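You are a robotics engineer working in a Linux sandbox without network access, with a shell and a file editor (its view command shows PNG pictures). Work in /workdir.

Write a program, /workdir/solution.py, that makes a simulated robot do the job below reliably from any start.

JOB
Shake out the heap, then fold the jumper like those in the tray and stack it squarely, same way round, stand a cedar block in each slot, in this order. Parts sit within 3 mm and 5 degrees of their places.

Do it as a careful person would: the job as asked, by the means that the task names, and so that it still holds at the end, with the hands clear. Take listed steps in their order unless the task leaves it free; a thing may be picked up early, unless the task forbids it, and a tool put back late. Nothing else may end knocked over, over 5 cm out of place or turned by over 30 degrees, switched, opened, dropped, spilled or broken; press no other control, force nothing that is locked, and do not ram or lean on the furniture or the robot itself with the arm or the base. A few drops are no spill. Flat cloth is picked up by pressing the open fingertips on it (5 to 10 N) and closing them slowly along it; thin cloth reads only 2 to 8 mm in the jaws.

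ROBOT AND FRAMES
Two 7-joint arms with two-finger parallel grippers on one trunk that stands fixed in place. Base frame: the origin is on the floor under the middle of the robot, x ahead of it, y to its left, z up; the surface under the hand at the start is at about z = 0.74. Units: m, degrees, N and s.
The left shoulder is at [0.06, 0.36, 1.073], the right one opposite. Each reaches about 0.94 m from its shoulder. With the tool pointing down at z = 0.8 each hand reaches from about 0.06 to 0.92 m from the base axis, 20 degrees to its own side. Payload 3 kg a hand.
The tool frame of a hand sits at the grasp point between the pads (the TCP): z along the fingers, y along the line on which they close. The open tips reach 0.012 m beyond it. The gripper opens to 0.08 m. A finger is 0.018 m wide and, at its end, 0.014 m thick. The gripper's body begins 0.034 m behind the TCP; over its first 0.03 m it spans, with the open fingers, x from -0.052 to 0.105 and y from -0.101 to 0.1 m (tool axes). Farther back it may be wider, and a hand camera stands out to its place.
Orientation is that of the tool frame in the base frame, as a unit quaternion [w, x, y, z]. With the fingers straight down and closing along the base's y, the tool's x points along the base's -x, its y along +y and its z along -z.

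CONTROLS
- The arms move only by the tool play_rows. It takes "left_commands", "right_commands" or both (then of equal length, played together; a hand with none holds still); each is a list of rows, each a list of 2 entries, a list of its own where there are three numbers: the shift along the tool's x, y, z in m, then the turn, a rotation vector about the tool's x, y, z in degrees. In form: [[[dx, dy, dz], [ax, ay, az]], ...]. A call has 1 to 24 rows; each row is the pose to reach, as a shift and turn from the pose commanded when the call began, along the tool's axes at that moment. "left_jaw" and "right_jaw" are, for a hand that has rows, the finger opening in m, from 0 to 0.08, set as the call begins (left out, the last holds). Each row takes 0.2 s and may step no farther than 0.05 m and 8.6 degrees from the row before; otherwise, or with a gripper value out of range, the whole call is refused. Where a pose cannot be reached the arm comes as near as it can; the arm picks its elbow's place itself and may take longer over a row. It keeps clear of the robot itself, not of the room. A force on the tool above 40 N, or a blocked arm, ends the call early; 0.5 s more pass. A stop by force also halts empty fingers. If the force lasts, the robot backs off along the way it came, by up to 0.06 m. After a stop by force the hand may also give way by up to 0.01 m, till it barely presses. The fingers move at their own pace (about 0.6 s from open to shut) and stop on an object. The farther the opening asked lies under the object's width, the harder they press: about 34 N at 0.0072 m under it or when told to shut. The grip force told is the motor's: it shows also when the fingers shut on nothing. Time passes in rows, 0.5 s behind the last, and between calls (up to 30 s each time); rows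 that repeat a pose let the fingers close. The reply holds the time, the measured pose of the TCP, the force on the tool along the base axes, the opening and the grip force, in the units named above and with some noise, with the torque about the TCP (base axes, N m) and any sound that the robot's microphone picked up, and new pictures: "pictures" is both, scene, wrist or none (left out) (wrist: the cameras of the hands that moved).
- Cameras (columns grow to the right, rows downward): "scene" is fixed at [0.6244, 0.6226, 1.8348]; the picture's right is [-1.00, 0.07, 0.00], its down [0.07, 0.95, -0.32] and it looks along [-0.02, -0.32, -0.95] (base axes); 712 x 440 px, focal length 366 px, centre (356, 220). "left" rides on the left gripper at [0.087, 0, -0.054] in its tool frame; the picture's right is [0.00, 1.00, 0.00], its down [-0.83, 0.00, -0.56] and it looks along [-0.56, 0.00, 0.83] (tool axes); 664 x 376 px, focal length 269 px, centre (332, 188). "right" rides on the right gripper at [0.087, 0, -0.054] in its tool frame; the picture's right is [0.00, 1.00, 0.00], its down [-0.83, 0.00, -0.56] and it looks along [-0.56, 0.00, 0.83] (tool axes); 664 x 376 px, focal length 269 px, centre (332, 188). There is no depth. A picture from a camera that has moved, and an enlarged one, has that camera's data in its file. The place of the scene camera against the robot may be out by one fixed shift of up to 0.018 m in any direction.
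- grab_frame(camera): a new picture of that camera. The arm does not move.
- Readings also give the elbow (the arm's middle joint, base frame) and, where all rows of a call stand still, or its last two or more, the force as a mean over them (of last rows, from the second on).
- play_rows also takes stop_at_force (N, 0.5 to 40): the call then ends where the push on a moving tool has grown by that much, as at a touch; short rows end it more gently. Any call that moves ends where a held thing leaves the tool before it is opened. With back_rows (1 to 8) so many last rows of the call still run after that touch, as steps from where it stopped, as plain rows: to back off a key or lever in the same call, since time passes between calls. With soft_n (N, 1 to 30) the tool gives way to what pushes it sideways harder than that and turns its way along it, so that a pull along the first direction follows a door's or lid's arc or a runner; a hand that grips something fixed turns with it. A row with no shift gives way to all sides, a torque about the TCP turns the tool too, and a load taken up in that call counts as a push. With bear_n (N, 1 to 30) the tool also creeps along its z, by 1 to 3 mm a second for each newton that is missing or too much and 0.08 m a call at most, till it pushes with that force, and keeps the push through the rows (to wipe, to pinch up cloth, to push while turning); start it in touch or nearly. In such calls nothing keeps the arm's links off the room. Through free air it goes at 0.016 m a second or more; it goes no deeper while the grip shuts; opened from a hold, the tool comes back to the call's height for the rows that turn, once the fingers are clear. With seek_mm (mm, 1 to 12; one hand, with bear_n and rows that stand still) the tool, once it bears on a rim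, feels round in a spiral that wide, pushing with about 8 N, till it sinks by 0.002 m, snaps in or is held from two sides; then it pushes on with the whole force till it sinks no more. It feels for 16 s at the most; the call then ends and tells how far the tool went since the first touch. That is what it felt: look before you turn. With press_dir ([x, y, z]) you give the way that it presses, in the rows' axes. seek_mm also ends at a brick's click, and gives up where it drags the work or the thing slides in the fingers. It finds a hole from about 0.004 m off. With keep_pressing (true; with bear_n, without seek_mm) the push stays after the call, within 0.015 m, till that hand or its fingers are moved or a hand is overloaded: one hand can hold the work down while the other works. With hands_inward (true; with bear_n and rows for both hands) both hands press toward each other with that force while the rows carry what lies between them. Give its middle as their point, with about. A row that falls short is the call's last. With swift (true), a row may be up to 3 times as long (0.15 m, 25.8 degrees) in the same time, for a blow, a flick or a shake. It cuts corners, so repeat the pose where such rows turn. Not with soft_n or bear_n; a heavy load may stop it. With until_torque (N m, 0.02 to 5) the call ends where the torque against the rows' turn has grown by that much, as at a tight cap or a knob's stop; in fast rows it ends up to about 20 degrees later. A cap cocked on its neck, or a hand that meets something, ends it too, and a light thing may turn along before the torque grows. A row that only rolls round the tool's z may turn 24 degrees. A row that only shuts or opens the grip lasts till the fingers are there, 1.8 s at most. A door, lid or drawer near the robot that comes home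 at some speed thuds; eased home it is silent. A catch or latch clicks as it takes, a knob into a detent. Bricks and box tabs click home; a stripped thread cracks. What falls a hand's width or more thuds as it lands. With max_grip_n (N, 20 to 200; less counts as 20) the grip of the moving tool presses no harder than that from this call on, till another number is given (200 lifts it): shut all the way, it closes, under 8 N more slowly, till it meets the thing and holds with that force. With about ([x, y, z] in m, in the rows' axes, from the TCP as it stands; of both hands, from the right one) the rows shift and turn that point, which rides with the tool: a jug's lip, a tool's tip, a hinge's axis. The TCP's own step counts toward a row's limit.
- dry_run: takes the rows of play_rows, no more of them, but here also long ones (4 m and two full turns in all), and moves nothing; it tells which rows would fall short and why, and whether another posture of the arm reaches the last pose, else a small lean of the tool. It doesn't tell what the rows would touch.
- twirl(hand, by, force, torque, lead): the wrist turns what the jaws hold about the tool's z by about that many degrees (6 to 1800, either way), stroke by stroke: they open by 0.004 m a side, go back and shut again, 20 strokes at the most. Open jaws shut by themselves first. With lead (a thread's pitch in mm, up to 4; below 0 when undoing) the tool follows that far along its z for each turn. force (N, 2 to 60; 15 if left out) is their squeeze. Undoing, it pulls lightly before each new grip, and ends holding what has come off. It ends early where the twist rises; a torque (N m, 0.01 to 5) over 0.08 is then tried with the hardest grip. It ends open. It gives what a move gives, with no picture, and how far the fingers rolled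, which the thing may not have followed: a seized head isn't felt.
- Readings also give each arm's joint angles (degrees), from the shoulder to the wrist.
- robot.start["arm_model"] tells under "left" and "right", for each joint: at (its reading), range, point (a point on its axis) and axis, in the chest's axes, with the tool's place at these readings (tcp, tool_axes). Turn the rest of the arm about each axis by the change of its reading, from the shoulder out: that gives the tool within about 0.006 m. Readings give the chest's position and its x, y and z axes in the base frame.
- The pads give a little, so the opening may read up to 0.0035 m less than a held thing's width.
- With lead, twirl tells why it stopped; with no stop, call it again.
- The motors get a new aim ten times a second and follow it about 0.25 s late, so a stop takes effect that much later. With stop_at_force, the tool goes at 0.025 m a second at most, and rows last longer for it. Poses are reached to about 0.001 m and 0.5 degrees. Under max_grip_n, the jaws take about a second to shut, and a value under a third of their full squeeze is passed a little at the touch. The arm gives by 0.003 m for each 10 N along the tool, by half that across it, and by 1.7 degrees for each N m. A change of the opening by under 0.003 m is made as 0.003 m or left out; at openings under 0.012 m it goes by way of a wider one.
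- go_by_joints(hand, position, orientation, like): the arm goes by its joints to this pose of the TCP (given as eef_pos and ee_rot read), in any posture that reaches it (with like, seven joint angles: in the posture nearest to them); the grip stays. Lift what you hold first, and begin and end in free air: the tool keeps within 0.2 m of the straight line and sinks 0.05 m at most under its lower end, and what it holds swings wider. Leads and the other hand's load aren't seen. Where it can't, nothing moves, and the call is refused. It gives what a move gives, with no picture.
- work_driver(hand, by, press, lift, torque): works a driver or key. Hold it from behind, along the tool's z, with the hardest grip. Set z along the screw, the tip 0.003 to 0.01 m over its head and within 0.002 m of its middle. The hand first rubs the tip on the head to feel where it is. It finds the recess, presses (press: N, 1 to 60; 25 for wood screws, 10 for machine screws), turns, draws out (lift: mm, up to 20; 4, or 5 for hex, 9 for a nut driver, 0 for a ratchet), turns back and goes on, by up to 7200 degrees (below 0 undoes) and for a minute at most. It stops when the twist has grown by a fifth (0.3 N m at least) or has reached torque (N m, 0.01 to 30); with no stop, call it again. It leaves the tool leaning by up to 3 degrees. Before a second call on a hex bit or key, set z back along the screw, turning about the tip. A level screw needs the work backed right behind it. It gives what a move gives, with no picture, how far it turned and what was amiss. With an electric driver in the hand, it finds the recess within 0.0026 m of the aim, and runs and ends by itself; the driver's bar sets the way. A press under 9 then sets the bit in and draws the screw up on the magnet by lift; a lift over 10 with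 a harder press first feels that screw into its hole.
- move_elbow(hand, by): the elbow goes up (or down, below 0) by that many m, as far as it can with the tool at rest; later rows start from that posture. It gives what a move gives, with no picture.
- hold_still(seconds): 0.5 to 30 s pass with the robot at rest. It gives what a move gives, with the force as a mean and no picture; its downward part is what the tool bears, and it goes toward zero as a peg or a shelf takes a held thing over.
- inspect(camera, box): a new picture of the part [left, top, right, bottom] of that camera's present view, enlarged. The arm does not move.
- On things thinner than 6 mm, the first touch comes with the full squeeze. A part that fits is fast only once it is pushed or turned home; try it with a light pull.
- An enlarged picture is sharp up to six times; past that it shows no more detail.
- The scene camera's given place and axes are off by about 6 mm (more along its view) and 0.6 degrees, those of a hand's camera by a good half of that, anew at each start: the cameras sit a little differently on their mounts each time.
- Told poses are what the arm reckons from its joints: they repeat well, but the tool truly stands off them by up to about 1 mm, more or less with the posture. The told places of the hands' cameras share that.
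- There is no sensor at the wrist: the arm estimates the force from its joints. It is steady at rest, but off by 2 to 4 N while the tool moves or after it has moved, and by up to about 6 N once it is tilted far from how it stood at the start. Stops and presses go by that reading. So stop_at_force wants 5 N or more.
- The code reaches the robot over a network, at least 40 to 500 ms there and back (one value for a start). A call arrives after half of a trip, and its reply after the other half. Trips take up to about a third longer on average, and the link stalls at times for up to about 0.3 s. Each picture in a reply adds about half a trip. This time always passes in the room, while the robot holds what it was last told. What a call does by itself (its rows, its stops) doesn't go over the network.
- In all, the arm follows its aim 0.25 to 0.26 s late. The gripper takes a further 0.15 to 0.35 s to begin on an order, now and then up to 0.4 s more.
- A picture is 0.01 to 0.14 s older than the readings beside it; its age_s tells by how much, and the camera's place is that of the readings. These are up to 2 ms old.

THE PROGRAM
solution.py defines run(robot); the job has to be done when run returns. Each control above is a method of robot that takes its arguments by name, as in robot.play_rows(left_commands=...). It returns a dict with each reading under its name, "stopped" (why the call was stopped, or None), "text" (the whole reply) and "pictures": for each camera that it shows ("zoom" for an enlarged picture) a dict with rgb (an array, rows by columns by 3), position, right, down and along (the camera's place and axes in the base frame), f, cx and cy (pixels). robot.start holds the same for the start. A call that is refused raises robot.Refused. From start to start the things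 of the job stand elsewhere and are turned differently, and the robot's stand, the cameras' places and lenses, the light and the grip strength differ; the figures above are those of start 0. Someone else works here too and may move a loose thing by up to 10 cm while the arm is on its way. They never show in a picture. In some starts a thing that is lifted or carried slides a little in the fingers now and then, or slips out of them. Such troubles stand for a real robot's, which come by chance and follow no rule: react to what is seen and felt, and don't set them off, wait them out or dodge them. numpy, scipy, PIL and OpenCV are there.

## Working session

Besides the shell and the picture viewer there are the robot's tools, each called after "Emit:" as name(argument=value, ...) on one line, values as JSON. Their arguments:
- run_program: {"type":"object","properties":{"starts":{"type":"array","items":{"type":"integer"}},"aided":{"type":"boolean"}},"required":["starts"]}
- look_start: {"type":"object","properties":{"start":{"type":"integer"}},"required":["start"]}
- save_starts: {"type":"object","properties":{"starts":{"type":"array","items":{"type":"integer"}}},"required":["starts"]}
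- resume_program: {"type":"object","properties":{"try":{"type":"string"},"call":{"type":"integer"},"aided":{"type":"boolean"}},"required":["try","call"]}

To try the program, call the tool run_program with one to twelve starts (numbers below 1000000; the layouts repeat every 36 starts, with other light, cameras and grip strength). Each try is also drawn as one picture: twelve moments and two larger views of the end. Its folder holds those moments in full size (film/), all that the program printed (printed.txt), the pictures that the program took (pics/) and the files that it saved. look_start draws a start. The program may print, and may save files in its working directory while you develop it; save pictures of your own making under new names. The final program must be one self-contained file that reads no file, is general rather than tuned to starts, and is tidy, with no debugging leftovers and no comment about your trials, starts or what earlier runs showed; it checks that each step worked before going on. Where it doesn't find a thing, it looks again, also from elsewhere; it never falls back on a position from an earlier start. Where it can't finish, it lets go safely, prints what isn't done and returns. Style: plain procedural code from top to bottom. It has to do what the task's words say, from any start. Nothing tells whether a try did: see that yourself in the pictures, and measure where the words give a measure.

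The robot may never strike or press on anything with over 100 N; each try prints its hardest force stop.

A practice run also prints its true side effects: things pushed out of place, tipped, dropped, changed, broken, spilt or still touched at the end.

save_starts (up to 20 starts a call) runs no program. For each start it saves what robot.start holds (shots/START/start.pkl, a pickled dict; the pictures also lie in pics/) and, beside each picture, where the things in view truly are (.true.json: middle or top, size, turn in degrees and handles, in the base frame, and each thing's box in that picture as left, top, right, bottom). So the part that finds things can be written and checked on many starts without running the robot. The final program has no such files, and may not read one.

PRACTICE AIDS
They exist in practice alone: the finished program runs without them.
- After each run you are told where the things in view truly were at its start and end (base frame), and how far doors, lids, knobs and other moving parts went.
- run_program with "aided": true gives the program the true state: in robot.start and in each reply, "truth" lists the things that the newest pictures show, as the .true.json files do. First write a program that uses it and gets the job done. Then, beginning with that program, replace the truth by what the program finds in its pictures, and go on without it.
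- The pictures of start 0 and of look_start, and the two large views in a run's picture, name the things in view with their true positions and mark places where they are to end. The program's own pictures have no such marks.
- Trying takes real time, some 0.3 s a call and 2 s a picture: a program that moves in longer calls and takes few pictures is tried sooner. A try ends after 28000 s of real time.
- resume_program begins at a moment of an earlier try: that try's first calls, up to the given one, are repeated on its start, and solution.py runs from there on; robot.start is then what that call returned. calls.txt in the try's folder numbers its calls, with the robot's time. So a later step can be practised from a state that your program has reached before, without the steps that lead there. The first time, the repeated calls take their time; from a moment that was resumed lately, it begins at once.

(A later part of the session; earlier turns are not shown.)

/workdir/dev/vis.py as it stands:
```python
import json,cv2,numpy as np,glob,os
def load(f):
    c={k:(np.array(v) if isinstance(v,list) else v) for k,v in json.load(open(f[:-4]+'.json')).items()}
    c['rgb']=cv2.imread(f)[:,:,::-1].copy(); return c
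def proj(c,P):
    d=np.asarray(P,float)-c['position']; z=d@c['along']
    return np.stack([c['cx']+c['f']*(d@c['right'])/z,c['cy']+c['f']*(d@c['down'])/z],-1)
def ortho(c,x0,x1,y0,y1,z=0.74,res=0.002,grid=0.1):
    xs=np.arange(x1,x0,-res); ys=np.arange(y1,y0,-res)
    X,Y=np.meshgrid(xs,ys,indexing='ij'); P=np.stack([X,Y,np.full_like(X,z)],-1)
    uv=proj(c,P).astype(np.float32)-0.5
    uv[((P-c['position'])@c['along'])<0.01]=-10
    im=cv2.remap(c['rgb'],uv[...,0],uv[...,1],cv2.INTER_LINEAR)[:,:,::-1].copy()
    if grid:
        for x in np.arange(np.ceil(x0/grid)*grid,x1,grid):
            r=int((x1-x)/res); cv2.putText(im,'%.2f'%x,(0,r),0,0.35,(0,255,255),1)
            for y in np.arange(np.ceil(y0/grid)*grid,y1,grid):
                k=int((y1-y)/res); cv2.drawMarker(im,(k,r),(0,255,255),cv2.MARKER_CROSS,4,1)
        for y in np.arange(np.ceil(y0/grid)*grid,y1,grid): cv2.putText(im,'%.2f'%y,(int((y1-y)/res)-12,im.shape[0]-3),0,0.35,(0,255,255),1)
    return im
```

```bash
cd /workdir && cat dev/exp3.py && cat src/tray.py
```

```text
TOUCH=TABLE+TIP
def other(h): return 'right' if h=='left' else 'left'
def pinch(goals,width=0.03,force=7,top=0.0,slide=None):
    move({h:[at_height(p,max(pose_of(h)[2],TOUCH+0.08)) if False else at_height(p,TOUCH+0.07+top),at_height(p,TOUCH+0.03+top),at_height(p,TOUCH+0.008+top)] for h,p in goals.items()},jaw={h:width for h in goals})
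    play({h:[None]*4 for h in goals},bear_n=force); rep('bear')
    if slide is None: play({h:[None]*3 for h in goals},jaw={h:0.0 for h in goals},bear_n=force,pictures='wrist')
    else: play({h:[shifted(pose_of(h),*(slide[h]*k)) for k in (0.33,0.67,1,1)] for h in goals},jaw={h:0.0 for h in goals},bear_n=force,pictures='wrist')
    rep('shut')
    for h in goals: snap('shut',STATE['reply']['pictures'][h])
def arc(a,b,rise,n=8):
    out=[]
    for k in range(1,n+1):
        t=np.pi*k/n; s=0.5*(k/n)+0.5*(1-np.cos(t))/2
        out.append(shifted(a+(b-a)*s,dz=rise*np.sin(t)))
    return out
def release(hands,width=0.03):
    for h in hands: snap('laid',STATE['reply']['pictures'][h])
    set_jaws({h:width for h in hands}); rep('open')
def view(hand,xy,H,tag,**kw):
    g={hand:[shifted(pose_of(hand),dz=0.04),view_pose(hand,xy,H)]}
    o=other(hand)
    if np.linalg.norm(pose_of(o)[:3]-rest_pose(o)[:3])>0.05: g[o]=[shifted(pose_of(o),dz=0.1),rest_pose(o)]
    if pose_of(hand)[2]<0.85: move({h:shifted(pose_of(h),dz=0.04) for h in g},step=0.02)
    r=move(g,jaw={hand:0.08},hold=1,pictures='wrist'); rep('view '+tag); jum(); snap(tag,r['pictures'][hand]); return r['pictures'][hand]
def points(pic,xy,ymin):
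    G=grid(xy,(0.35,0.48),0.743,0.002); m=(sample(pic,blueness(pic['rgb']),G)>0.07)&(G[...,1]>ymin)
    m=ndimage.binary_opening(m,iterations=2)
    l,n=ndimage.label(m); k=np.argmax(np.bincount(l.ravel())[1:])+1
    return G[l==k][:,:2]
def tip(P,near):
    Q=P[np.linalg.norm(P-near,axis=1)<0.11]
    d=unit(Q[np.linalg.norm(Q-near,axis=1)<0.055].mean(0)-Q.mean(0))
    Q=Q[np.linalg.norm(Q-near,axis=1)<0.07]
    s=Q@d; c=Q[s>s.max()-0.03].mean(0)
    return c,d
def to_A(first,x0,yc,ymin):
    j=jum(); c=np.array(j['centre'][:2]); h=np.array(j['own_corners'][first][:2])
    d=unit(h-c); p=h-d*(0.008 if first else 0.012)
    g=make_pose(p,TOUCH,jaw_yaw('left',p,across(d),0))
    g=within_reach('left',g,heading(g[3]))
    pinch({'left':g},0.05,top=0.004)
    y=g[3]
    move({'left':[at_height(g,0.9),within_reach('left',make_pose(p-[0.12,0.05],1.2,y*0.5)),within_reach('left',make_pose((0.5,yc-0.2),1.5))],'right':rest_pose('right')},hold=3); rep('up')
    move({'left':[within_reach('left',make_pose((0.5,yc-0.2),1.42)),within_reach('left',make_pose((0.5,yc+0.05),1.3)),make_pose((0.5,yc+0.33),1.08)]},step=0.04); rep('draped')
    r=move({'right':view_pose('right',(0.5,yc-0.2),0.35)},pictures='wrist',hold=1); j=jum(); snap('drape',r['pictures']['right'])
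    P=points(r['pictures']['right'],(0.5,yc-0.2),ymin)
    c,d=tip(P,np.array(j['own_corners'][1-first][:2])); log('cuff',c,d)
    pinch({'right':make_pose(c,TOUCH,jaw_yaw('right',c,across(d),0))},0.06)
    def both(x,z,w,lean=0): return {h:within_reach(h,make_pose((x,yc+SIDE[h]*w),z,0,(lean,0))) for h in HANDS}
    def seq(*L): return {h:[l[h] for l in L] for h in HANDS}
    move(seq(both(0.55,1.15,0.28),both(0.55,1.2,0.335))); rep('spread')
    b=both(0.55,1.2,0.335)
    play({h:[shifted(b[h],dz=z) for z in (0.05,0.05,-0.05,-0.05,0.05,0.05,-0.05,-0.05,0,0,0)] for h in HANDS},swift=True,pictures='scene'); rep('shaken'); jum()
    xa=x0+0.07
    move(seq(both(xa+0.2,1.09,0.335),both(xa+0.19,1.03,0.335),both(xa-0.11,0.80,0.325),both(xa-0.13,0.765,0.32)),step=0.035,pictures='wrist'); rep('laid')
    release(HANDS,0.04)
    return view('left',(xa+0.05,yc),0.55,'A')
def hem_A(pic,xy,ymin):
    P=points(pic,xy,ymin); P=P[P[:,0]>P[:,0].max()-0.08]
    return {h:P[np.argmax(P[:,0]+SIDE[h]*P[:,1])] for h in HANDS}
def frame():
    j=STATE['j']; s=np.array(j['own_corners'])[2:,:2]; n=np.array(j['neck'][:2])
    V=unit(s[0]-s[1]); V*=np.sign(V[1]); U=across(V); m=s.mean(0)
    U*=np.sign((m-np.array(j['centre'][:2]))@U)
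    return lambda u,v:m+U*(u+0.038)+V*v,U,V
def carry(hand,a,b,closing,rise,zend=0.008,width=0.03,slide=False,top=0.0,tilt=0.0):
    g=make_pose(a,TOUCH,jaw_yaw(hand,a,closing,0)); g=within_reach(hand,g,heading(g[3]))
    pinch({hand:g},width,top=top,slide={hand:unit(b-a)*width/2} if slide else None)
    e=g.copy(); e[:3]=np.r_[b,TOUCH+zend]; e[4:]+=unit(b-a)*tilt
    move({hand:arc(pose_of(hand),e,rise)},hold=1,pictures='wrist'); rep('carried')
    release([hand],0.025)
def cloth(s,v):
    tr=np.array(thing('woollens tray')[0]['centre']) if thing('woollens tray') else np.array(thing('folded jumper')[0]['centre'])+[0.026,0,0]
    x0=round((tr[0]-0.032)/0.05)*0.05+0.032; yc=tr[1]+0.52; ymin=tr[1]+0.12
    pic=to_A(v['first'],x0,yc,ymin); xa=x0+0.07
    H=hem_A(pic,(xa,yc),ymin); log('hem',H['left'],H['right'])
    V=unit(H['left']-H['right']); U=-across(V)
    g={}
    for h in HANDS:
        p=H[h]-V*SIDE[h]*0.018-U*0.008; q=make_pose(p,TOUCH,jaw_yaw(h,p,U,-90*SIDE[h])); g[h]=within_reach(h,q,heading(q[3]))
    pinch(g,0.03,top=0.003)
    if v['F']=='open':
        move({h:arc(pose_of(h),at_height(shifted(g[h],*(-U*0.405)),TOUCH+0.006),0.14,12) for h in HANDS},hold=1,pictures='wrist')
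    else:
        def both(x,z): return {h:within_reach(h,make_pose((x,yc+SIDE[h]*0.113),z,-90*SIDE[h])) for h in HANDS}
        def seq(*L): return {h:[l[h] for l in L] for h in HANDS}
        move(seq(both(0.55,1.0),both(0.45,1.3))); rep('hemup')
        b=both(0.45,1.3)
        play({h:[shifted(b[h],dz=z) for z in (-0.08,-0.08,0,0,-0.08,-0.08,0,0,0)] for h in HANDS},swift=True,pictures='scene'); rep('shaken'); jum()
        if v['F']=='away': move(seq(both(xa-0.2,1.25),both(xa-0.14,1.1),both(xa+0.16,0.8),both(xa+0.22,TOUCH+0.008)),step=0.035,pictures='wrist')
        else: move(seq(both(xa+0.14,1.25),both(xa+0.12,1.1),both(xa-0.16,0.8),both(xa-0.22,TOUCH+0.008)),step=0.035,pictures='wrist')
    release(HANDS)
    pic=view('left',(xa,yc),0.55,'F'); pt,U,V=frame()
    r=move({'left':view_pose('left',pt(-0.05,0),0.25)},hold=1,pictures='wrist'); snap('collar',r['pictures']['left'])
    P=points(pic,(xa,yc),ymin)
    cuffs=sorted(np.array(STATE['j']['own_corners'])[:2,:2],key=lambda c:-c[1])
    if v['F']!='open':
        g={}
        for h,c in zip(HANDS,cuffs):
            c,d=tip(P,c); q=make_pose(c,TOUCH,jaw_yaw(h,c,across(d),0)); g[h]=within_reach(h,q,heading(q[3]))
        pinch(g,0.05)
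        move({h:[at_height(g[h],0.8),within_reach(h,make_pose(pt(-0.02,SIDE[h]*0.33),0.88,g[h][3])),within_reach(h,make_pose(pt(-0.23,SIDE[h]*0.36),TOUCH+0.01,g[h][3]))] for h in HANDS},step=0.03,pictures='wrist')
        release(HANDS); pic=view('left',(xa,yc),0.55,'F2'); pt,U,V=frame(); P=points(pic,(xa,yc),ymin)
        cuffs=sorted(np.array(STATE['j']['own_corners'])[:2,:2],key=lambda c:-c[1])
    mid=pt(-0.175,0); sl=v.get('slide',False); tilt=v.get('tilt',0)
    def flap(sg,u):
        e=0.128+min(1,(u+0.345)/0.21)*0.022
        carry('left',pt(u,sg*(e-0.004)),pt(u,sg*(0.176-e+0.012)),V,0.035,0.010 if u<-0.2 else 0.014,slide=sl,tilt=tilt)
        view('left',mid,0.42,'flap')
    def cuff_now(sg):
        c=[np.array(k[:2]) for k in STATE['j']['own_corners'][:2]]
        return c[idx[sg]]
    own=np.array(STATE['j']['own_corners'])[:2,:2]; idx={1:int(np.argmax(own[:,1])),-1:int(np.argmin(own[:,1]))}
    for sg,h in ((1,'left'),(-1,'right')):
        c,d=tip(P,cuffs[0 if sg>0 else 1])
        if h=='right' and v['S'] in ('first','pull'): move({'left':rest_pose('left')})
        if v['S']=='first':
            b=pt(-0.265,-sg*0.025); carry(h,c,b,b-c,0.13,0.012); view('left',mid,0.45,'sleeve')
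        elif v['S']=='pull':
            b=pt(-0.24,-sg*0.16); g=make_pose(c,TOUCH,jaw_yaw(h,c,V,0)); pinch({h:g},0.03)
            e=make_pose(b,TOUCH+0.04,g[3]); e2=make_pose(pt(-0.28,sg*0.04),TOUCH+0.014,g[3])
            move({h:arc(pose_of(h),e,0.16,14)+arc(e,e2,0.04,6)},pictures='wrist'); release([h]); view('left',mid,0.45,'sleeve')
            flap(sg,-0.32)
        elif v['S']=='classic':
            for u in v['flaps']: flap(sg,u)
            pic=STATE['reply']['pictures']['left']; c,d=tip(points(pic,mid,ymin),cuff_now(sg)); b=pt(-0.31,sg*0.03)
            if h=='right': move({'left':rest_pose('left')})
            carry(h,c,b,V,0.08,0.016); view('left',mid,0.45,'sleeve')
    if v['S']=='first':
        for sg in (1,-1):
            for u in v['flaps']: flap(sg,u)
    ue,ut,dr=(-0.34,-0.012,U) if v['half']!='collar' else (-0.03,-0.315,-U)
    hs=HANDS if v['half']!='one' else ('left',)
    g={h:make_pose(pt(ue,SIDE[h]*0.068*(len(hs)-1)),TOUCH,jaw_yaw(h,mid,U,-90*SIDE[h]),-V*SIDE[h]*20*(len(hs)-1)) for h in hs}
    if len(hs)==2: move({h:at_height(shifted(g[h],*(V*SIDE[h]*0.06)),0.95) for h in hs})
    pinch(g,0.04,top=0.008)
    move({h:arc(pose_of(h),at_height(shifted(g[h],*(U*(ut-ue))),TOUCH+0.022),0.12,12) for h in hs},hold=1,pictures='wrist'); rep('half')
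    release(hs); cen=pt(-0.085,0) if v['half']!='collar' else pt(-0.26,0)
    pic=view('left',cen,0.35,'pack'); Q=points(pic,cen,ymin)
    o={'open':dr,'crease':-dr,'side':-V}[v['T']]
    cen=Q.mean(0); band=Q[abs((Q-cen)@across(o))<0.02]; edge=cen+o*((band-cen)@o).max()*0.975
    move({'left':rest_pose('left')})
    p=edge-o*0.012; g=make_pose(p,TOUCH,jaw_yaw('right',p,o,45),-o*v.get('scoop',0))
    pinch({'right':g},0.06,top=0.016,force=9)
    pile=np.array([x0-0.026,tr[1]+0.002]); zt=0.799
    move({'right':arc(pose_of('right'),make_pose(p-o*0.15,1.05,g[3]),0.0,10)},pictures='scene'); rep('lifted'); jum()
    r=move({'left':make_pose(p-o*0.15+[0.0,0.33],0.97,-90,(0,-40))},pictures='wrist'); snap('hang',r['pictures']['left'])
    move({'left':rest_pose('left'),'right':[make_pose(pile-o*0.09,1.05,g[3])]},hold=3)
    move({'right':[make_pose(pile-o*0.08,zt+0.185,g[3]),make_pose(pile-o*0.04,zt+0.13,g[3]),make_pose(pile+o*0.05,zt+0.045,g[3]),make_pose(pile+o*0.08,zt+0.022,g[3])]},step=0.02,pictures='wrist'); rep('put')
    release(['right'],0.05); view('right',pile,0.35,'end')
def blocks(s):
    B=thing('cedar block'); tr=np.array(thing('woollens tray')[0]['centre']); c=tr[:2]+[0.1355,0]
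    for yaw,H,dx in ((0,0.45,0),(0,0.22,0),(90,0.22,0),(170,0.22,0),(-70,0.22,0),(0,0.22,0.12),(170,0.22,0.12),(90,0.22,0.12),(0,0.16,0.12)):
        r=move({'right':view_pose('right',c+[dx,0],H,yaw),'left':rest_pose('left')},hold=1,pictures='wrist'); rep('cal'); snap('cal',r['pictures']['right'])
    for k,b in enumerate(sorted([b for b in B if b['tilt']<10],key=lambda b:-abs(wrap(b['yaw'],180)))):
        p=np.array(b['centre'][:2]); cl=heading(b['yaw']); yaw=jaw_yaw('right',p,cl,90); z=b['foot_top_z'][1]-0.004
        g=make_pose(p,z,yaw)
        r=move({'right':[at_height(g,0.9),at_height(g,z+0.04)]},jaw={'right':0.046},hold=1,pictures='wrist'); snap('pre',r['pictures']['right'])
        move({'right':g},step=0.015,hold=1); rep('down'); set_jaws({'right':0.0},max_grip_n=30); rep('grip')
        r=move({'right':at_height(g,0.87)},pictures='wrist',hold=1); snap('held',r['pictures']['right'])
        t=c+[0,(k-1.5)*0.0535]+[0.0015*(k==1),0.0015*(k==2)]; ty=180 if yaw>90 else 0; zb=z-b['foot_top_z'][0]
        g=make_pose(t,0.77+zb+0.006,ty)
        r=move({'right':[at_height(g,0.87),g]},hold=1,pictures='wrist'); snap('over',r['pictures']['right']); rep('over')
        move({'right':at_height(g,0.745+zb)},step=0.008,stop_at_force=7); rep('in'); log(STATE['reply']['text'][:300])
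        if pose_of('right')[2]>0.765+zb:
            play({'right':[None]*3},bear_n=8,seek_mm=4); rep('seek'); log(STATE['reply']['text'])
        play({'right':[None]*5},bear_n=8); rep('seat')
        set_jaws({'right':0.044}); r=move({'right':at_height(g,0.9)},step=0.03,pictures='wrist',hold=1); snap('placed',r['pictures']['right']); log(thing('cedar block'))
VAR={
 8:dict(first=1,F='open',S='first',flaps=(-0.08,-0.32),half='hem',T='open'),
 2:dict(first=1,F='open',S='first',flaps=(-0.32,-0.08),half='collar',T='crease',slide=True),
 6:dict(first=1,F='open',S='first',flaps=(-0.16,-0.32),half='hem',T='side',tilt=-25,scoop=10),
 14:dict(first=1,F='open',S='classic',flaps=(-0.08,-0.32),half='one',T='crease',scoop=10),
 3:dict(first=1,F='open',S='pull',half='collar',T='open',scoop=10,slide=True),
 10:dict(first=0,F='open',S='first',flaps=(-0.10,-0.30),half='hem',T='crease',slide=True,tilt=25,scoop=10),
 20:dict(first=0,F='open',S='pull',half='hem',T='side'),
 31:dict(first=0,F='open',S='classic',flaps=(-0.32,-0.08),half='collar',T='side',slide=True,scoop=10),
 27:dict(first=1,F='away',S='first',flaps=(-0.08,-0.32),half='collar',T='open',slide=True),
 35:dict(first=0,F='toward',S='pull',half='hem',T='crease'),
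}
def run(robot):
    STATE.update(robot=robot,reply=robot.start,yaw={'left':0.0,'right':0.0}); s=which(robot); t0=time.time()
    try:
        cloth(s,VAR[s]) if s in VAR else blocks(s)
    except Exception:
        import traceback; print(traceback.format_exc()[-500:])
    print(s,'real',int(time.time()-t0))
# ---------------------------------------------------------------- the tray
# A place is [x, y, turn]. The tray's own x runs toward its slots.

TRAY_TOP = TABLE + 0.03
TRAY_HALF = np.array([0.16, 0.125])
SLOTS = np.array([[0.1357, 0.0535 * (k - 1.5)] for k in range(4)])
PILE_HALF = 0.092
PILE_TOP = TABLE + 0.059


def placed(place, points):
    """Points of a thing's own frame, in the room; a height stays as it is."""
    way = heading(place[2])
    points = np.array(points, float)
    points[..., :2] = place[:2] + points[..., :2] @ np.array([way, across(way)])
    return points


def own(place, points):
    """Points of the room, in a thing's own frame."""
    way = heading(place[2])
    return (np.asarray(points)[..., :2] - place[:2]) @ np.array([way, across(way)]).T


def rectangle_edge(centre, half, z, spacing):
    """Points along a level rectangle, short of its corners, and the outward normal at each."""
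    points, normals = [], []
    for normal in np.array([[1, 0], [0, 1], [-1, 0], [0, -1]]):
        reach = abs(across(normal)) @ half - 0.004
        for along in np.linspace(-reach, reach, int(2 * reach / spacing) + 2):
            points.append(np.r_[centre + normal * half + across(normal) * along, z])
            normals.append(np.r_[normal, 0.0])
    return np.array(points), np.array(normals)


def tray_edges():
    """The edges of the tray's bright top face, with normals that point off it."""
    holes = [rectangle_edge(slot, np.array([0.0116, 0.0176]), TRAY_TOP - 0.002, 0.005) for slot in SLOTS]
    holes.append(rectangle_edge((-0.025, 0.0), np.array([0.127, 0.1168]), TRAY_TOP, 0.012))
    parts = [rectangle_edge((0.0, 0.0), TRAY_HALF, TRAY_TOP, 0.008)] + [(p, -n) for p, n in holes]
    return np.concatenate([p for p, n in parts]), np.concatenate([n for p, n in parts])


def paleness(rgb):
    return cv2.GaussianBlur(np.log(rgb[..., 0].astype(np.float32) + 12.0), (0, 0), 0.6)


def find_edges(picture, image, points, normals, span):
    """Where the image falls most steeply along each normal: the pixel, its normal, the fall."""
    offsets = np.linspace(-span, span, 41)
    lines = points[:, None] + normals[:, None] * offsets[:, None]
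    fall = ndimage.gaussian_filter1d(-np.gradient(sample(picture, image, lines), axis=1), 1.0, axis=1)
    peak = np.argmax(fall, axis=1)
    weight = np.maximum(fall - 0.6 * fall.max(1, keepdims=True), 0) * (abs(np.arange(41) - peak[:, None]) < 6)
    found = points + normals * (weight @ offsets / (weight.sum(1) + 1e-9))[:, None]
    pixels = project(picture, found)
    tangents = project(picture, found + 0.001 * np.cross(normals, [0.0, 0.0, 1.0])) - pixels
    clear = in_view(picture, lines).all(1) & (abs(peak - 20) < 18)
    return pixels, unit(across(tangents.T).T), clear * fall.max(1) * 20 / span


def fit_tray(pictures, place, calibrate=False):
    """The tray's place, the camera's shift on its mount if asked, and how many edge points fit."""
    points, normals = tray_edges()
    images = [paleness(picture["rgb"]) for picture in pictures]
    scale = np.array([0.004] * 3 + [0.007] * 3) * (1.0 if calibrate else 1e-4)
    values = np.r_[place, np.zeros(6)]

    def misfit(values):
        errors = []
        for picture, (pixels, ways, fall) in zip(pictures, edges):
            model = project(corrected(picture, values[3:] * scale), placed(values, points))
            errors.append(((model - pixels) * ways).sum(1)[fall > 80.0])
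        return np.concatenate(errors + [0.5 * values[3:], 1e-3 * (values[:3] - place)])

    for span, tolerance in ((0.012, 3.0), (0.008, 1.5), (0.005, 0.7), (0.004, 0.4)):
        edges = [find_edges(corrected(picture, values[3:] * scale), image, placed(values, points),
                            placed([0, 0, values[2]], normals), span) for picture, image in zip(pictures, images)]
        values = least_squares(misfit, values, loss="cauchy", f_scale=tolerance,
                               x_scale=[0.003] * 2 + [1.0] * 7, max_nfev=12).x
    return values[:3], values[3:] * scale, int((abs(misfit(values)[:-9]) < 1.0).sum())
```

```bash
cd /workdir && cat src/blocks.py && cat dev/snaps.py dev/mont.py && cat dev/tr.sh && ls runs/006_start8 runs/008_start12 | head -120
```

```text
# ---------------------------------------------------------------- standing the blocks
# A hold is a block's middle in the tool's axes and its pitch between the pads.

CARRY = BOARD + 0.11                    # the TCP with a held block just above standing ones


def holds_block():
    return reading("right", "width") > 0.015 and reading("right", "grip_force") > 10


def slot_place(k):
    return np.r_[placed(STATE["tray"], SLOTS[k]), STATE["tray"][2]]


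def free_place():
    """A bare spot beside the tray, turned so that the hand can lie over it."""
    xy = np.array([0.48, max(STATE["tray"][1] + 0.32, -0.1)])
    return np.r_[xy, bearing(xy - SHOULDER["right"][:2]) + 90.0]


def empty_slots():
    """Looks at the slots and tells in which of them no block stands."""
    picture = with_cedar(look("right", placed(STATE["tray"], (0.125, 0.0)), 0.22, STATE["tray"][2] + 150))
    tray, _, support = fit_tray([picture], STATE["tray"])
    if support < 40:
        check_tray()
        picture = with_cedar(look("right", placed(STATE["tray"], (0.125, 0.0)), 0.22, STATE["tray"][2] + 90))
        tray = fit_tray([picture], STATE["tray"])[0]
    STATE["tray"] = tray
    fits = [fit_block([picture], slot_place(k), TRAY_TOP + SEATED[2] / 2, SEATED) for k in range(4)]
    log("slots", tray, support, [(round(f["share"], 2), np.round(own(slot_place(k), f["place"][:2]), 4), round(f["z"], 4)) for k, f in enumerate(fits)])  # dev
    return [k for k, fit in enumerate(fits) if fit["share"] < 0.4 or abs(wrap(fit["place"][2] - tray[2])) > 12
            or np.linalg.norm(fit["place"][:2] - slot_place(k)[:2]) > 0.006]


def find_blocks(spots, empty):
    """The loose blocks at the first of these spots that has any; blocks that lie askew come last."""
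    seated = [block_corners(np.r_[slot_place(k), TRAY_TOP + SEATED[2] / 2], SEATED + 0.006)
              for k in range(4) if k not in empty]
    views = []
    for spot in spots:
        views.append([with_cedar(look("right", spot + [dx, 0.0], 0.33, 90.0), seated) for dx in (-0.09, 0.05)])
        blocks = blocks_in(views[-1], spot, (0.22, 0.15), 0.55)
        log("blocks", blocks)  # dev
        if blocks:
            return blocks
    for spot, pictures in zip(spots, views):
        blocks = blocks_in(pictures, spot, (0.22, 0.15), 0.3)
        if blocks:
            return blocks
    raise Trouble("no more blocks are to be seen")


def clearance(pose, opening, points):
    """How far these points keep from the open fingers and from the gripper's body."""
    x, y, z = rotation(pose).inv().apply(points - pose[:3]).T
    fingers = np.max([abs(x) - 0.009, abs(abs(y) - opening / 2 - 0.008) - 0.008, z - 0.012], axis=0)
    body = np.max([abs(x - 0.0265) - 0.0785, abs(y) - 0.1, z + 0.034], axis=0)
    return min(fingers.min(), body.min() + 0.002)


def top_edge(place, size, z):
    return placed(place, rectangle_edge(np.zeros(2), size[:2] / 2, z, 0.004)[0])


def best_grip(blocks, empty):
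    """The block that is best taken next, the pose for it, and its width between the pads."""
    fixed = [top_edge(slot_place(k), STANDING, BOARD + 0.05) for k in range(4) if k not in empty]
    fixed += [top_edge(STATE["tray"], 2 * TRAY_HALF, TRAY_TOP), top_edge(STATE["pile"], np.full(2, 0.2), 0.83)]
    choices = []
    for block in blocks:
        points = np.concatenate(fixed + [top_edge(b["place"], b["size"], b["z"] + b["size"][2] / 2)
                                         for b in blocks if b is not block])
        xy, turn, size = block["place"][:2], block["place"][2], block["size"]
        sides = [(size[1], turn + 90, 0.0 if size is STANDING else 0.006)]
        sides += [(size[0], turn, 0.009)] if size is STANDING else []
        for width, closing, handicap in sides:
            for yaw in jaw_yaws("right", xy, heading(closing)):
                for depth in (0.005, -0.002):
                    pose = within_reach("right", make_pose(xy, block["z"] + size[2] / 2 - depth, yaw))
                    room = min(clearance(pose, width + 0.012, points), 0.005)
                    score = room - handicap + 0.3 * depth - 5e-6 * abs(yaw - 150) - 2e-4 * np.linalg.norm(pose[4:])
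                    choices.append((score, block, pose, width))
    return max(choices, key=lambda choice: choice[0])[1:]


def grip_block(pose, width):
    """Comes down on a block from just above it, shuts on it and lifts it."""
    move({"right": shifted(pose, dz=0.022)}, jaw={"right": width + 0.012})
    move({"right": pose}, stop_at_force=8)
    if pose_of("right")[2] > pose[2] + 0.005:
        raise Trouble("a finger met something beside the block")
    set_jaws({"right": 0.0}, max_grip_n=35)
    if not holds_block():
        raise Trouble("the block is not between the pads")
    move({"right": at_height(pose, max(CARRY, pose[2] + 0.03))}, step=0.03)


def pick_block(block, pose, width):
    """Checks from close by that the block is still there and picks it up; gives the hold."""
    travel("right", at_height(pose, 0.93))
    move({"right": shifted(pose, dz=0.045)}, hold=1, jaw={"right": 0.06}, pictures="wrist")
    snap(picture_of("right"))  # dev
    seen = fit_block([with_cedar(picture_of("right"))], block["place"], block["z"], block["size"])
    log("pick", block, seen, pose, width)  # dev
    if seen["share"] < 0.55 * block["share"] or np.linalg.norm(seen["place"][:2] - block["place"][:2]) > 0.007:
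        raise Trouble("the block is no longer where it stood")
    grip_block(shifted(pose, *(seen["place"][:2] - block["place"][:2]) / 2), width)
    return np.array([0.0, 0.0, pose[2] - block["z"], pose[4:] @ heading(pose[3])])


def held_corners(hold):
    corners = Rotation.from_rotvec([0.0, hold[3], 0.0], degrees=True).apply(CUBE * (STANDING - 0.0008))
    return reading("right", "eef_pos") + tool_turn("right").apply(hold[:3] + corners)


def measure_hold(hold):
    """Where the block sits between the pads now."""
    picture = with_cedar(picture_of("right"))
    snap(picture_of("right"))  # dev
    fits = [fit_box([picture], held_corners, hold + [0.0, 0.0, dz, pitch], np.array([0.003, 0.001, 0.003, 2.0]))
            for dz, pitch in ((0.0, 0.0), (0.006, 0.0), (0.003, 12.0), (0.003, -12.0))]
    hold, share = max(fits, key=lambda fit: round(fit[1], 1))
    log("hold", hold, share, reading("right", "width"))  # dev
    if share < 0.4 or abs(hold[3]) > 16:
        raise Trouble("the block sits askew in the fingers")
    return hold


def upright_pose(place, floor, hold):
    """The pose at which the held block stands upright at a place."""
    pose = make_pose(place, floor + STANDING[2] / 2, place[2], heading(place[2]) * hold[3])
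    pose[:3] -= rotation(pose).apply(hold[:3])
    return pose


def release_block():
    """Opens just enough to be free of the block and rises."""
    set_jaws({"right": min(reading("right", "width") + 0.009, 0.08)})
    move({"right": [shifted(pose_of("right"), dz=0.025), at_height(pose_of("right"), 0.9)]}, step=0.025)


def set_aside():
    """Sets the held block down on the bare table."""
    place = free_place()
    pose = make_pose(place, CARRY + 0.01, place[2])
    beyond = make_pose((max(pose_of("right")[0], STATE["tray"][0] + 0.16), place[1] - 0.1), pose[2], place[2])
    move({"right": [at_height(pose_of("right"), pose[2]), beyond, pose, at_height(pose, 0.81)]})
    move({"right": at_height(pose, TOUCH + 0.002)}, stop_at_force=7)
    release_block()


def stand_up():
    """Takes the block that lies at the free place near one end and tips it onto the other."""
    place = free_place()
    way = heading(place[2])
    pose = make_pose(place[:2] - 0.014 * way, TABLE + 0.016, place[2], 19 * way)
    width = reading("right", "width") - 0.008
    move({"right": shifted(pose, dz=0.07)}, jaw={"right": width + 0.012})
    grip_block(pose, width)
    tipped = make_pose(place, 0.88, place[2], -62 * way)
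    move({"right": [tipped, at_height(tipped, 0.805)]})
    move({"right": at_height(tipped, TABLE + 0.037)}, stop_at_force=7)
    set_jaws({"right": 0.06})
    back = shifted(pose_of("right"), *(0.04 * way), 0.025)
    move({"right": [back, at_height(back, 0.9), make_pose(back, 0.93, place[2])]})


def insert_block(k, hold):
    """Puts the held block into a slot, by one picture of both."""
    for _ in range(3):
        hover = upright_pose(slot_place(k) + [0, 0, 180], TRAY_TOP + 0.012, hold)
        move({"right": [at_height(hover, max(CARRY, pose_of("right")[2])), shifted(hover, dz=0.025)]})
        move({"right": hover}, hold=1, stop_at_force=8, pictures="wrist")
        hold = measure_hold(hold)
        tray, _, support = fit_tray([picture_of("right")], STATE["tray"])
        log("hover", tray, support)  # dev
        if support > 30:
            STATE["tray"] = tray
        home = upright_pose(slot_place(k) + [0, 0, 180], BOARD, hold)
        move({"right": [shifted(home, dz=0.028), shifted(home, dz=-0.001)]}, stop_at_force=8)
        if 0.004 < pose_of("right")[2] - home[2] < 0.027 and holds_block():
            play({"right": [None] * 3}, bear_n=8, seek_mm=3)
            log("seek")  # dev
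        log("in", pose_of("right") - home)  # dev
        if pose_of("right")[2] < home[2] + 0.008:
            release_block()
            return
        move({"right": at_height(pose_of("right"), CARRY)})
    raise Trouble("the block does not go into its slot")


def stand_blocks():
    """Stands a cedar block in each slot; one that lies or is hemmed in goes by way of the bare table."""
    travel("right", view_pose("right", STATE["tray"], 0.3, 90.0))
    board = placed(STATE["home"], (0.27, 0.0))
    spots = [board, board + [0.0, 0.2], board - [0.0, 0.2], free_place()[:2], STATE["tray"][:2] + [0.1, 0.0]]
    empty, blocks, first = empty_slots(), [], []
    for _ in range(16):
        blocks = blocks or find_blocks(first + spots, empty)
        block, pose, width = best_grip(blocks, empty)
        blocks, first = [other for other in blocks if other is not block], []
        try:
            hold = pick_block(block, pose, width)
            if block["size"] is STANDING and abs(reading("right", "width") - STANDING[1]) < 0.004:
                insert_block(empty[0], hold)
            else:
                blocks, first = [], [free_place()[:2]]
                set_aside()
                if block["size"] is not STANDING and block["share"] > 0.55:
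                    stand_up()
                continue
        except Trouble as trouble:
            log("trouble", trouble)  # dev
            blocks = []
            if holds_block():
                first = [free_place()[:2]]
                attempt(set_aside)
        empty = empty_slots()
        if not empty:
            return
    raise Trouble("%d slots are still empty" % len(empty))
import sys,pickle,glob,os; sys.path.insert(0,'/workdir/dev')
from vis import *; from mont import mont
def snaps(d,tags=None):
    L=[pickle.load(open(f,'rb')) for f in sorted(glob.glob(d+'/**/snap*.pkl',recursive=True))]
    return [s for s in L if tags is None or s['tag'] in tags]
def bright(im,t=110):
    m=im[...,0].astype(int)-im[...,1]>8
    v=np.percentile(im[...,0][m],70) if m.sum()>200 else 150
    return np.clip(im*(t*1.5/v),0,255).astype(np.uint8)
def top(s,hx,hy,res=0.0016,c=None,z=0.745,grid=0.05):
    if c is None:
        j=[t for t in s['truth'] if t['name']=='blue jumper']; c=j[0]['centre']
    return bright(ortho(s['pic'],c[0]-hx,c[0]+hx,c[1]-hy,c[1]+hy,z,res,grid))
import sys, cv2, numpy as np
def mont(files, cols, out, scale=1.0, labels=None):
    ims=[cv2.imread(f) if isinstance(f,str) else f for f in files]
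    ims=[cv2.resize(i,None,fx=scale,fy=scale,interpolation=cv2.INTER_AREA if scale<1 else cv2.INTER_CUBIC) for i in ims]
    h=max(i.shape[0] for i in ims); w=max(i.shape[1] for i in ims)
    rows=(len(ims)+cols-1)//cols
    M=np.zeros((rows*h,cols*w,3),np.uint8)
    for k,i in enumerate(ims):
        r,c=divmod(k,cols); M[r*h:r*h+i.shape[0],c*w:c*w+i.shape[1]]=i
        t=labels[k] if labels else (files[k] if isinstance(files[k],str) else str(k))
        cv2.putText(M,str(t)[-40:],(c*w+4,r*h+14),0,0.45,(0,0,0),3);cv2.putText(M,str(t)[-40:],(c*w+4,r*h+14),0,0.45,(0,255,255),1)
    cv2.imwrite(out,M)
if __name__=='__main__':
    mont(sys.argv[4:],int(sys.argv[2]),sys.argv[1],float(sys.argv[3]))
#!/bin/bash
# compact trace: tr.sh dir [from] [to]
sed -E 's/<run<[a-z_<>]* / /; s/F\[[^]]*\] //g; s/\{.*\}//; s/, /,/g; s/hand out of reach,approached as far as the arm can: row [0-9]+//; s/ \(1 is at the shoulder\)//' $1/trace.txt | sed -n "${2:-1},${3:-999}p" | cut -c1-${4:-260}
runs/006_start8:
calls.txt
film
film.png
log.txt
pics
printed.txt
snap01_shut.pkl
snap02_drape.pkl
snap03_shut.pkl
snap04_laid.pkl
snap05_laid.pkl
snap06_A.pkl
snap07_shut.pkl
snap08_shut.pkl
snap09_laid.pkl
snap10_laid.pkl
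snap11_F.pkl
snap12_collar.pkl
solution.py

runs/008_start12:
calls.txt
film
film.png
log.txt
pics
printed.txt
solution.py
trace.txt
```

```bash
cd /workdir && cat src/blockvision.py; cat dev/fake.py; ls view tmp
```

```text
# ---------------------------------------------------------------- finding the cedar blocks
# A block is its place, the height of its middle, and its size along its own axes.

STANDING = np.array([0.022, 0.034, 0.05])
BLOCK_SIZES = (STANDING, np.array([0.05, 0.034, 0.022]), np.array([0.05, 0.022, 0.034]))
SEATED = np.array([0.022, 0.034, 0.028])        # what shows of a block in its slot
CUBE = np.array([[x, y, z] for x in (-0.5, 0.5) for y in (-0.5, 0.5) for z in (-0.5, 0.5)])
BOARD = TABLE + 0.008                           # the floor of the board and of the slots


def block_corners(values, size):
    return placed(values, CUBE * (size - 0.0008) + [0.0, 0.0, values[3]])


def with_cedar(picture, without=()):
    """The picture with each pixel's distance outside the cedar, leaving out the boxes with these corners."""
    mask = (redness(picture) > STATE["wood"] + 0.14).astype(np.uint8)
    mask = cv2.morphologyEx(mask, cv2.MORPH_CLOSE, np.ones((3, 3)))
    for corners in without:
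        cv2.fillConvexPoly(mask, cv2.convexHull(project(picture, corners).clip(-2000, 2000).astype(np.int32)), 0)
    distance = ndimage.distance_transform_edt(1 - mask) - ndimage.distance_transform_edt(mask)
    return dict(picture, cedar=ndimage.gaussian_filter(distance - 0.5 + mask, 1.0))


def outline(picture, corners):
    """Points of a box's outline, as weights of its corners, and which of them lie in the picture."""
    pixels = project(picture, corners)
    hull = cv2.convexHull(pixels.astype(np.float32), returnPoints=False).ravel()
    weights = []
    for a, b in zip(hull, np.roll(hull, 1)):
        count = np.clip(int(np.linalg.norm(pixels[a] - pixels[b]) / 4), 1, 20)
        weights += [np.eye(8)[a] * s + np.eye(8)[b] * (1 - s) for s in np.linspace(0, 1, count + 2)[1:-1]]
    seen = project(picture, np.array(weights) @ corners)
    return np.array(weights), ((seen > 2) & (seen < np.array(picture["cedar"].shape[::-1]) - 2)).all(1)


def fit_box(pictures, corners_at, guess, spread):
    """The values that lay a box's outline on the cedar's, and the share of the outline that fits."""
    def errors(steps):
        corners = corners_at(guess + steps * spread)
        return np.concatenate([sample(picture, picture["cedar"], weights[seen] @ corners)
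                               for picture, (weights, seen) in zip(pictures, outlines)])

    def misfit(steps):
        error = errors(steps)
        return np.r_[error / np.sqrt(1 + (error / tolerance) ** 2), 1.5 * steps]

    steps = np.zeros(len(guess))
    for tolerance in (6.0, 2.5, 1.2):
        outlines = [outline(picture, corners_at(guess + steps * spread)) for picture in pictures]
        steps = least_squares(misfit, steps, max_nfev=10).x
    return guess + steps * spread, (abs(errors(steps)) < 1.6).sum() / sum(len(seen) for _, seen in outlines)


def fit_block(pictures, place, z, size):
    values, share = fit_box(pictures, lambda v: block_corners(v, size), np.r_[place, z], [0.005, 0.005, 30.0, 0.002])
    return {"place": values[:3], "z": values[3], "size": size, "share": share}


def blocks_in(pictures, centre, half, least):
    """The blocks in this part of the table whose outlines fit these pictures by at least a share."""
    points = grid(centre, half, TABLE + 0.018, CELL)
    seen = np.array([in_view(picture, points) for picture in pictures])
    red = np.array([sample(picture, picture["cedar"], points) < 0 for picture in pictures])
    left = seen.any(0) & (red | ~seen).all(0) & (points[..., 0] > STATE["home"][0] - 0.17)
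    blocks = []
    for _ in range(8):
        depth = ndimage.distance_transform_edt(left) * CELL
        if depth.max() < 0.007:
            break
        spot = points[np.unravel_index(np.argmax(ndimage.gaussian_filter(depth, 3)), depth.shape)][:2]
        floor = TRAY_TOP if (abs(own(STATE["tray"], spot) - [0.131, 0.0]) < [0.035, 0.13]).all() else BOARD - 0.003
        block = max((fit_block(pictures, np.r_[spot, turn], floor + size[2] / 2, size)
                     for size in BLOCK_SIZES for turn in (0.0, 60.0, 120.0)), key=lambda b: b["share"])
        left &= np.linalg.norm(points[..., :2] - spot, axis=-1) > 0.014
        if block["share"] > least:
            left &= (abs(own(block["place"], points)) > block["size"][:2] / 2 + 0.006).any(-1)
            if all(np.linalg.norm(block["place"][:2] - b["place"][:2]) > 0.018 for b in blocks):
                blocks.append(block)
    return blocks
# kinematic stand-in that only checks row limits and call formats
import numpy as np,pickle,json,copy
from scipy.spatial.transform import Rotation as R
class Fake:
    class Refused(Exception): pass
    def __init__(s,n,pic=None,truth=None):
        s.start=pickle.load(open(f'/workdir/shots/{n}/start.pkl','rb')); T={}
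        for c in ['scene','left','right']:
            for t in json.load(open(f'/workdir/shots/{n}/pics/000_{c}.true.json'))['things']: T[(t['name'],tuple(t['centre']))]=t
        s.start['truth']=list(T.values()); s.r=copy.deepcopy(s.start); s.pic=pic; s.truth=truth; s.calls=0
    def play_rows(s,**k):
        s.calls+=1; r=copy.deepcopy(s.r); L=set()
        for h in ('left','right'):
            rows=k.get(h+'_commands')
            if rows is None: assert h+'_jaw' not in k; continue
            L.add(len(rows)); assert 1<=len(rows)<=24; json.dumps(rows)
            p=np.zeros(3); q=R.identity(); f=3 if k.get('swift') else 1
            for a,b in rows:
                assert np.linalg.norm(np.array(a)-p)<=0.05*f,('step',np.linalg.norm(np.array(a)-p)); Q=R.from_rotvec(b,degrees=True)
                assert np.degrees((q.inv()*Q).magnitude())<=8.6*f,'turn'; p=np.array(a); q=Q
            w,x,y,z=r[h+'_ee_rot']; R0=R.from_quat([x,y,z,w]); r[h+'_eef_pos']=(np.array(r[h+'_eef_pos'])+R0.apply(p)).tolist()
            x,y,z,w=(R0*q).as_quat(); r[h+'_ee_rot']=[w,x,y,z]
            if h+'_jaw' in k: r[h+'_width']=max(k[h+'_jaw'],0.003)
        assert len(L)==1; r['text']=''; r['stopped']=None; r['t']+=0.2*L.pop()+0.9
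        if s.pic is not None: r['pictures']={c:s.pic for c in ('scene','left','right')}
        if s.truth is not None: r['truth']=s.truth
        s.r=r; return r
    def go_by_joints(s,hand,position,orientation,like=None):
        r=copy.deepcopy(s.r); r[hand+'_eef_pos']=list(position); r[hand+'_ee_rot']=list(orientation); r[hand+'_joint angles']=list(like); r['t']+=3; r['text']=''; r['stopped']=None; s.r=r; return r
tmp:
b1.py
b2.py
b3.py
c1.py
c2.py
col.py
log.txt
reach.py
snap01_shut.pkl
snap02_drape.pkl
snap03_shut.pkl
snap04_laid.pkl
snap05_laid.pkl
snap06_A.pkl
snap07_shut.pkl
snap08_shut.pkl
snap09_laid.pkl
snap100_shut.pkl
snap101_laid.pkl
snap102_flap.pkl
snap103_shut.pkl
snap104_laid.pkl
snap105_flap.pkl
snap106_shut.pkl
snap107_laid.pkl
snap108_flap.pkl
snap109_shut.pkl
snap10_laid.pkl
snap110_shut.pkl
snap111_laid.pkl
snap112_laid.pkl
snap113_pack.pkl
snap114_shut.pkl
snap115_hang.pkl
snap116_laid.pkl
snap117_end.pkl
snap118_shut.pkl
snap119_drape.pkl
snap11_F.pkl
snap120_shut.pkl
snap121_laid.pkl
snap122_laid.pkl
snap123_A.pkl
snap124_shut.pkl
snap125_shut.pkl
snap126_laid.pkl
snap127_laid.pkl
snap128_F.pkl
snap129_collar.pkl
snap12_collar.pkl
snap130_shut.pkl
snap131_laid.pkl
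snap132_flap.pkl
snap133_shut.pkl
snap134_laid.pkl
snap135_flap.pkl
snap136_shut.pkl
snap137_laid.pkl
snap138_sleeve.pkl
snap139_shut.pkl
snap13_shut.pkl
snap140_laid.pkl
snap141_flap.pkl
snap142_shut.pkl
snap143_laid.pkl
snap144_flap.pkl
snap145_shut.pkl
snap146_laid.pkl
snap147_sleeve.pkl
snap148_shut.pkl
snap149_laid.pkl
snap14_laid.pkl
snap150_pack.pkl
snap151_shut.pkl
snap152_hang.pkl
snap153_laid.pkl
snap154_end.pkl
snap155_shut.pkl
snap156_drape.pkl
snap157_shut.pkl
snap158_laid.pkl
snap159_laid.pkl
snap15_sleeve.pkl
snap160_A.pkl
snap161_shut.pkl
snap162_shut.pkl
snap163_laid.pkl
snap164_laid.pkl
snap165_F.pkl
snap166_collar.pkl
snap167_shut.pkl
snap168_laid.pkl
snap169_sleeve.pkl
snap16_shut.pkl
snap170_shut.pkl
snap171_laid.pkl
snap172_flap.pkl
snap173_shut.pkl
snap174_laid.pkl
snap175_sleeve.pkl
snap176_shut.pkl
snap177_laid.pkl
snap178_flap.pkl
snap179_shut.pkl
snap17_laid.pkl
snap180_shut.pkl
snap181_laid.pkl
snap182_laid.pkl
snap183_pack.pkl
snap184_shut.pkl
snap185_hang.pkl
snap186_laid.pkl
snap187_end.pkl
snap188_shut.pkl
snap189_drape.pkl
snap18_sleeve.pkl
snap190_shut.pkl
snap191_laid.pkl
snap192_laid.pkl
snap193_A.pkl
snap194_shut.pkl
snap195_shut.pkl
snap196_laid.pkl
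snap197_laid.pkl
snap198_F.pkl
snap199_collar.pkl
snap19_shut.pkl
snap200_shut.pkl
snap201_laid.pkl
snap202_sleeve.pkl
snap203_shut.pkl
snap204_laid.pkl
snap205_sleeve.pkl
snap206_shut.pkl
snap207_laid.pkl
snap208_flap.pkl
snap209_shut.pkl
snap20_laid.pkl
snap210_laid.pkl
snap211_flap.pkl
snap212_shut.pkl
snap213_laid.pkl
snap214_flap.pkl
snap215_shut.pkl
snap216_laid.pkl
snap217_flap.pkl
snap218_shut.pkl
snap219_shut.pkl
snap21_flap.pkl
snap220_laid.pkl
snap221_laid.pkl
snap222_pack.pkl
snap223_shut.pkl
snap224_hang.pkl
snap225_laid.pkl
snap226_end.pkl
snap227_shut.pkl
snap228_drape.pkl
snap229_shut.pkl
snap22_shut.pkl
snap230_drape.pkl
snap231_shut.pkl
snap232_laid.pkl
snap233_laid.pkl
snap234_A.pkl
snap235_shut.pkl
snap236_shut.pkl
snap237_laid.pkl
snap238_laid.pkl
snap239_F.pkl
snap23_laid.pkl
snap240_collar.pkl
snap241_shut.pkl
snap242_laid.pkl
snap243_flap.pkl
snap244_shut.pkl
snap245_laid.pkl
snap246_flap.pkl
snap247_shut.pkl
snap248_laid.pkl
snap249_sleeve.pkl
snap24_flap.pkl
snap250_shut.pkl
snap251_laid.pkl
snap252_flap.pkl
snap253_shut.pkl
snap254_laid.pkl
snap255_flap.pkl
snap256_shut.pkl
snap257_laid.pkl
snap258_sleeve.pkl
snap259_shut.pkl
snap25_shut.pkl
snap260_shut.pkl
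snap261_laid.pkl
snap262_laid.pkl
snap263_pack.pkl
snap264_shut.pkl
snap265_hang.pkl
snap266_laid.pkl
snap267_end.pkl
snap268_shut.pkl
snap269_drape.pkl
snap26_laid.pkl
snap270_shut.pkl
snap271_laid.pkl
snap272_laid.pkl
snap273_A.pkl
snap274_shut.pkl
snap275_shut.pkl
snap276_laid.pkl
snap277_laid.pkl
snap278_F.pkl
snap279_collar.pkl
snap27_flap.pkl
snap280_shut.pkl
snap281_shut.pkl
snap282_laid.pkl
snap283_laid.pkl
snap284_F2.pkl
snap285_shut.pkl
snap286_laid.pkl
snap287_sleeve.pkl
snap288_shut.pkl
snap289_laid.pkl
snap28_shut.pkl
snap290_sleeve.pkl
snap291_shut.pkl
snap292_laid.pkl
snap293_flap.pkl
snap294_shut.pkl
snap295_laid.pkl
snap296_flap.pkl
snap297_shut.pkl
snap298_laid.pkl
snap299_flap.pkl
snap29_laid.pkl
snap300_shut.pkl
snap301_laid.pkl
snap302_flap.pkl
snap303_shut.pkl
snap304_shut.pkl
snap305_laid.pkl
snap306_laid.pkl
snap307_pack.pkl
snap308_shut.pkl
snap309_hang.pkl
snap30_flap.pkl
snap310_laid.pkl
snap311_end.pkl
snap312_shut.pkl
snap313_drape.pkl
snap314_shut.pkl
snap315_laid.pkl
snap316_laid.pkl
snap317_A.pkl
snap318_shut.pkl
snap319_shut.pkl
snap31_shut.pkl
snap320_laid.pkl
snap321_laid.pkl
snap322_F.pkl
snap323_collar.pkl
snap324_shut.pkl
snap325_shut.pkl
snap326_laid.pkl
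snap327_laid.pkl
snap328_F2.pkl
snap329_shut.pkl
snap32_shut.pkl
snap330_laid.pkl
snap331_sleeve.pkl
snap332_shut.pkl
snap333_laid.pkl
snap334_flap.pkl
snap335_shut.pkl
snap336_laid.pkl
snap337_sleeve.pkl
snap338_shut.pkl
snap339_laid.pkl
snap33_laid.pkl
snap340_flap.pkl
snap341_shut.pkl
snap342_shut.pkl
snap343_laid.pkl
snap344_laid.pkl
snap345_pack.pkl
snap346_shut.pkl
snap347_hang.pkl
snap348_laid.pkl
snap349_end.pkl
snap34_laid.pkl
snap350_cal.pkl
snap351_cal.pkl
snap352_cal.pkl
snap353_cal.pkl
snap354_cal.pkl
snap355_cal.pkl
snap356_cal.pkl
snap357_cal.pkl
snap358_cal.pkl
snap359_pre.pkl
snap35_pack.pkl
snap360_held.pkl
snap361_over.pkl
snap362_placed.pkl
snap363_pre.pkl
snap364_held.pkl
snap365_over.pkl
snap366_placed.pkl
snap367_pre.pkl
snap368_held.pkl
snap369_over.pkl
snap36_shut.pkl
snap370_placed.pkl
snap371_cal.pkl
snap372_cal.pkl
snap373_cal.pkl
snap374_cal.pkl
snap375_cal.pkl
snap376_cal.pkl
snap377_cal.pkl
snap378_cal.pkl
snap379_cal.pkl
snap37_hang.pkl
snap380_pre.pkl
snap381_held.pkl
snap382_over.pkl
snap383_placed.pkl
snap384_pre.pkl
snap385_held.pkl
snap386_over.pkl
snap387_placed.pkl
snap388_pre.pkl
snap389_held.pkl
snap38_laid.pkl
snap390_over.pkl
snap391_placed.pkl
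snap392_pre.pkl
snap393_held.pkl
snap394_over.pkl
snap395_placed.pkl
snap39_end.pkl
snap40_shut.pkl
snap41_drape.pkl
snap42_shut.pkl
snap43_laid.pkl
snap44_laid.pkl
snap45_A.pkl
snap46_shut.pkl
snap47_shut.pkl
snap48_laid.pkl
snap49_laid.pkl
snap50_F.pkl
snap51_collar.pkl
snap52_shut.pkl
snap53_laid.pkl
snap54_sleeve.pkl
snap55_shut.pkl
snap56_laid.pkl
snap57_sleeve.pkl
snap58_shut.pkl
snap59_laid.pkl
snap60_flap.pkl
snap61_shut.pkl
snap62_laid.pkl
snap63_flap.pkl
snap64_shut.pkl
snap65_laid.pkl
snap66_flap.pkl
snap67_shut.pkl
snap68_laid.pkl
snap69_flap.pkl
snap70_shut.pkl
snap71_shut.pkl
snap72_laid.pkl
snap73_laid.pkl
snap74_pack.pkl
snap75_shut.pkl
snap76_hang.pkl
snap77_laid.pkl
snap78_end.pkl
snap79_shut.pkl
snap80_drape.pkl
snap81_shut.pkl
snap82_laid.pkl
snap83_laid.pkl
snap84_A.pkl
snap85_shut.pkl
snap86_shut.pkl
snap87_laid.pkl
snap88_laid.pkl
snap89_F.pkl
snap90_collar.pkl
snap91_shut.pkl
snap92_laid.pkl
snap93_sleeve.pkl
snap94_shut.pkl
snap95_laid.pkl
snap96_sleeve.pkl
snap97_shut.pkl
snap98_laid.pkl
snap99_flap.pkl
t.py
t2.py
trace.txt
v.py
v1.py
v2.py
v3.py
v4.py
v5.py
v6.py
v7.py

view:
a.png
b.png
c.png
```

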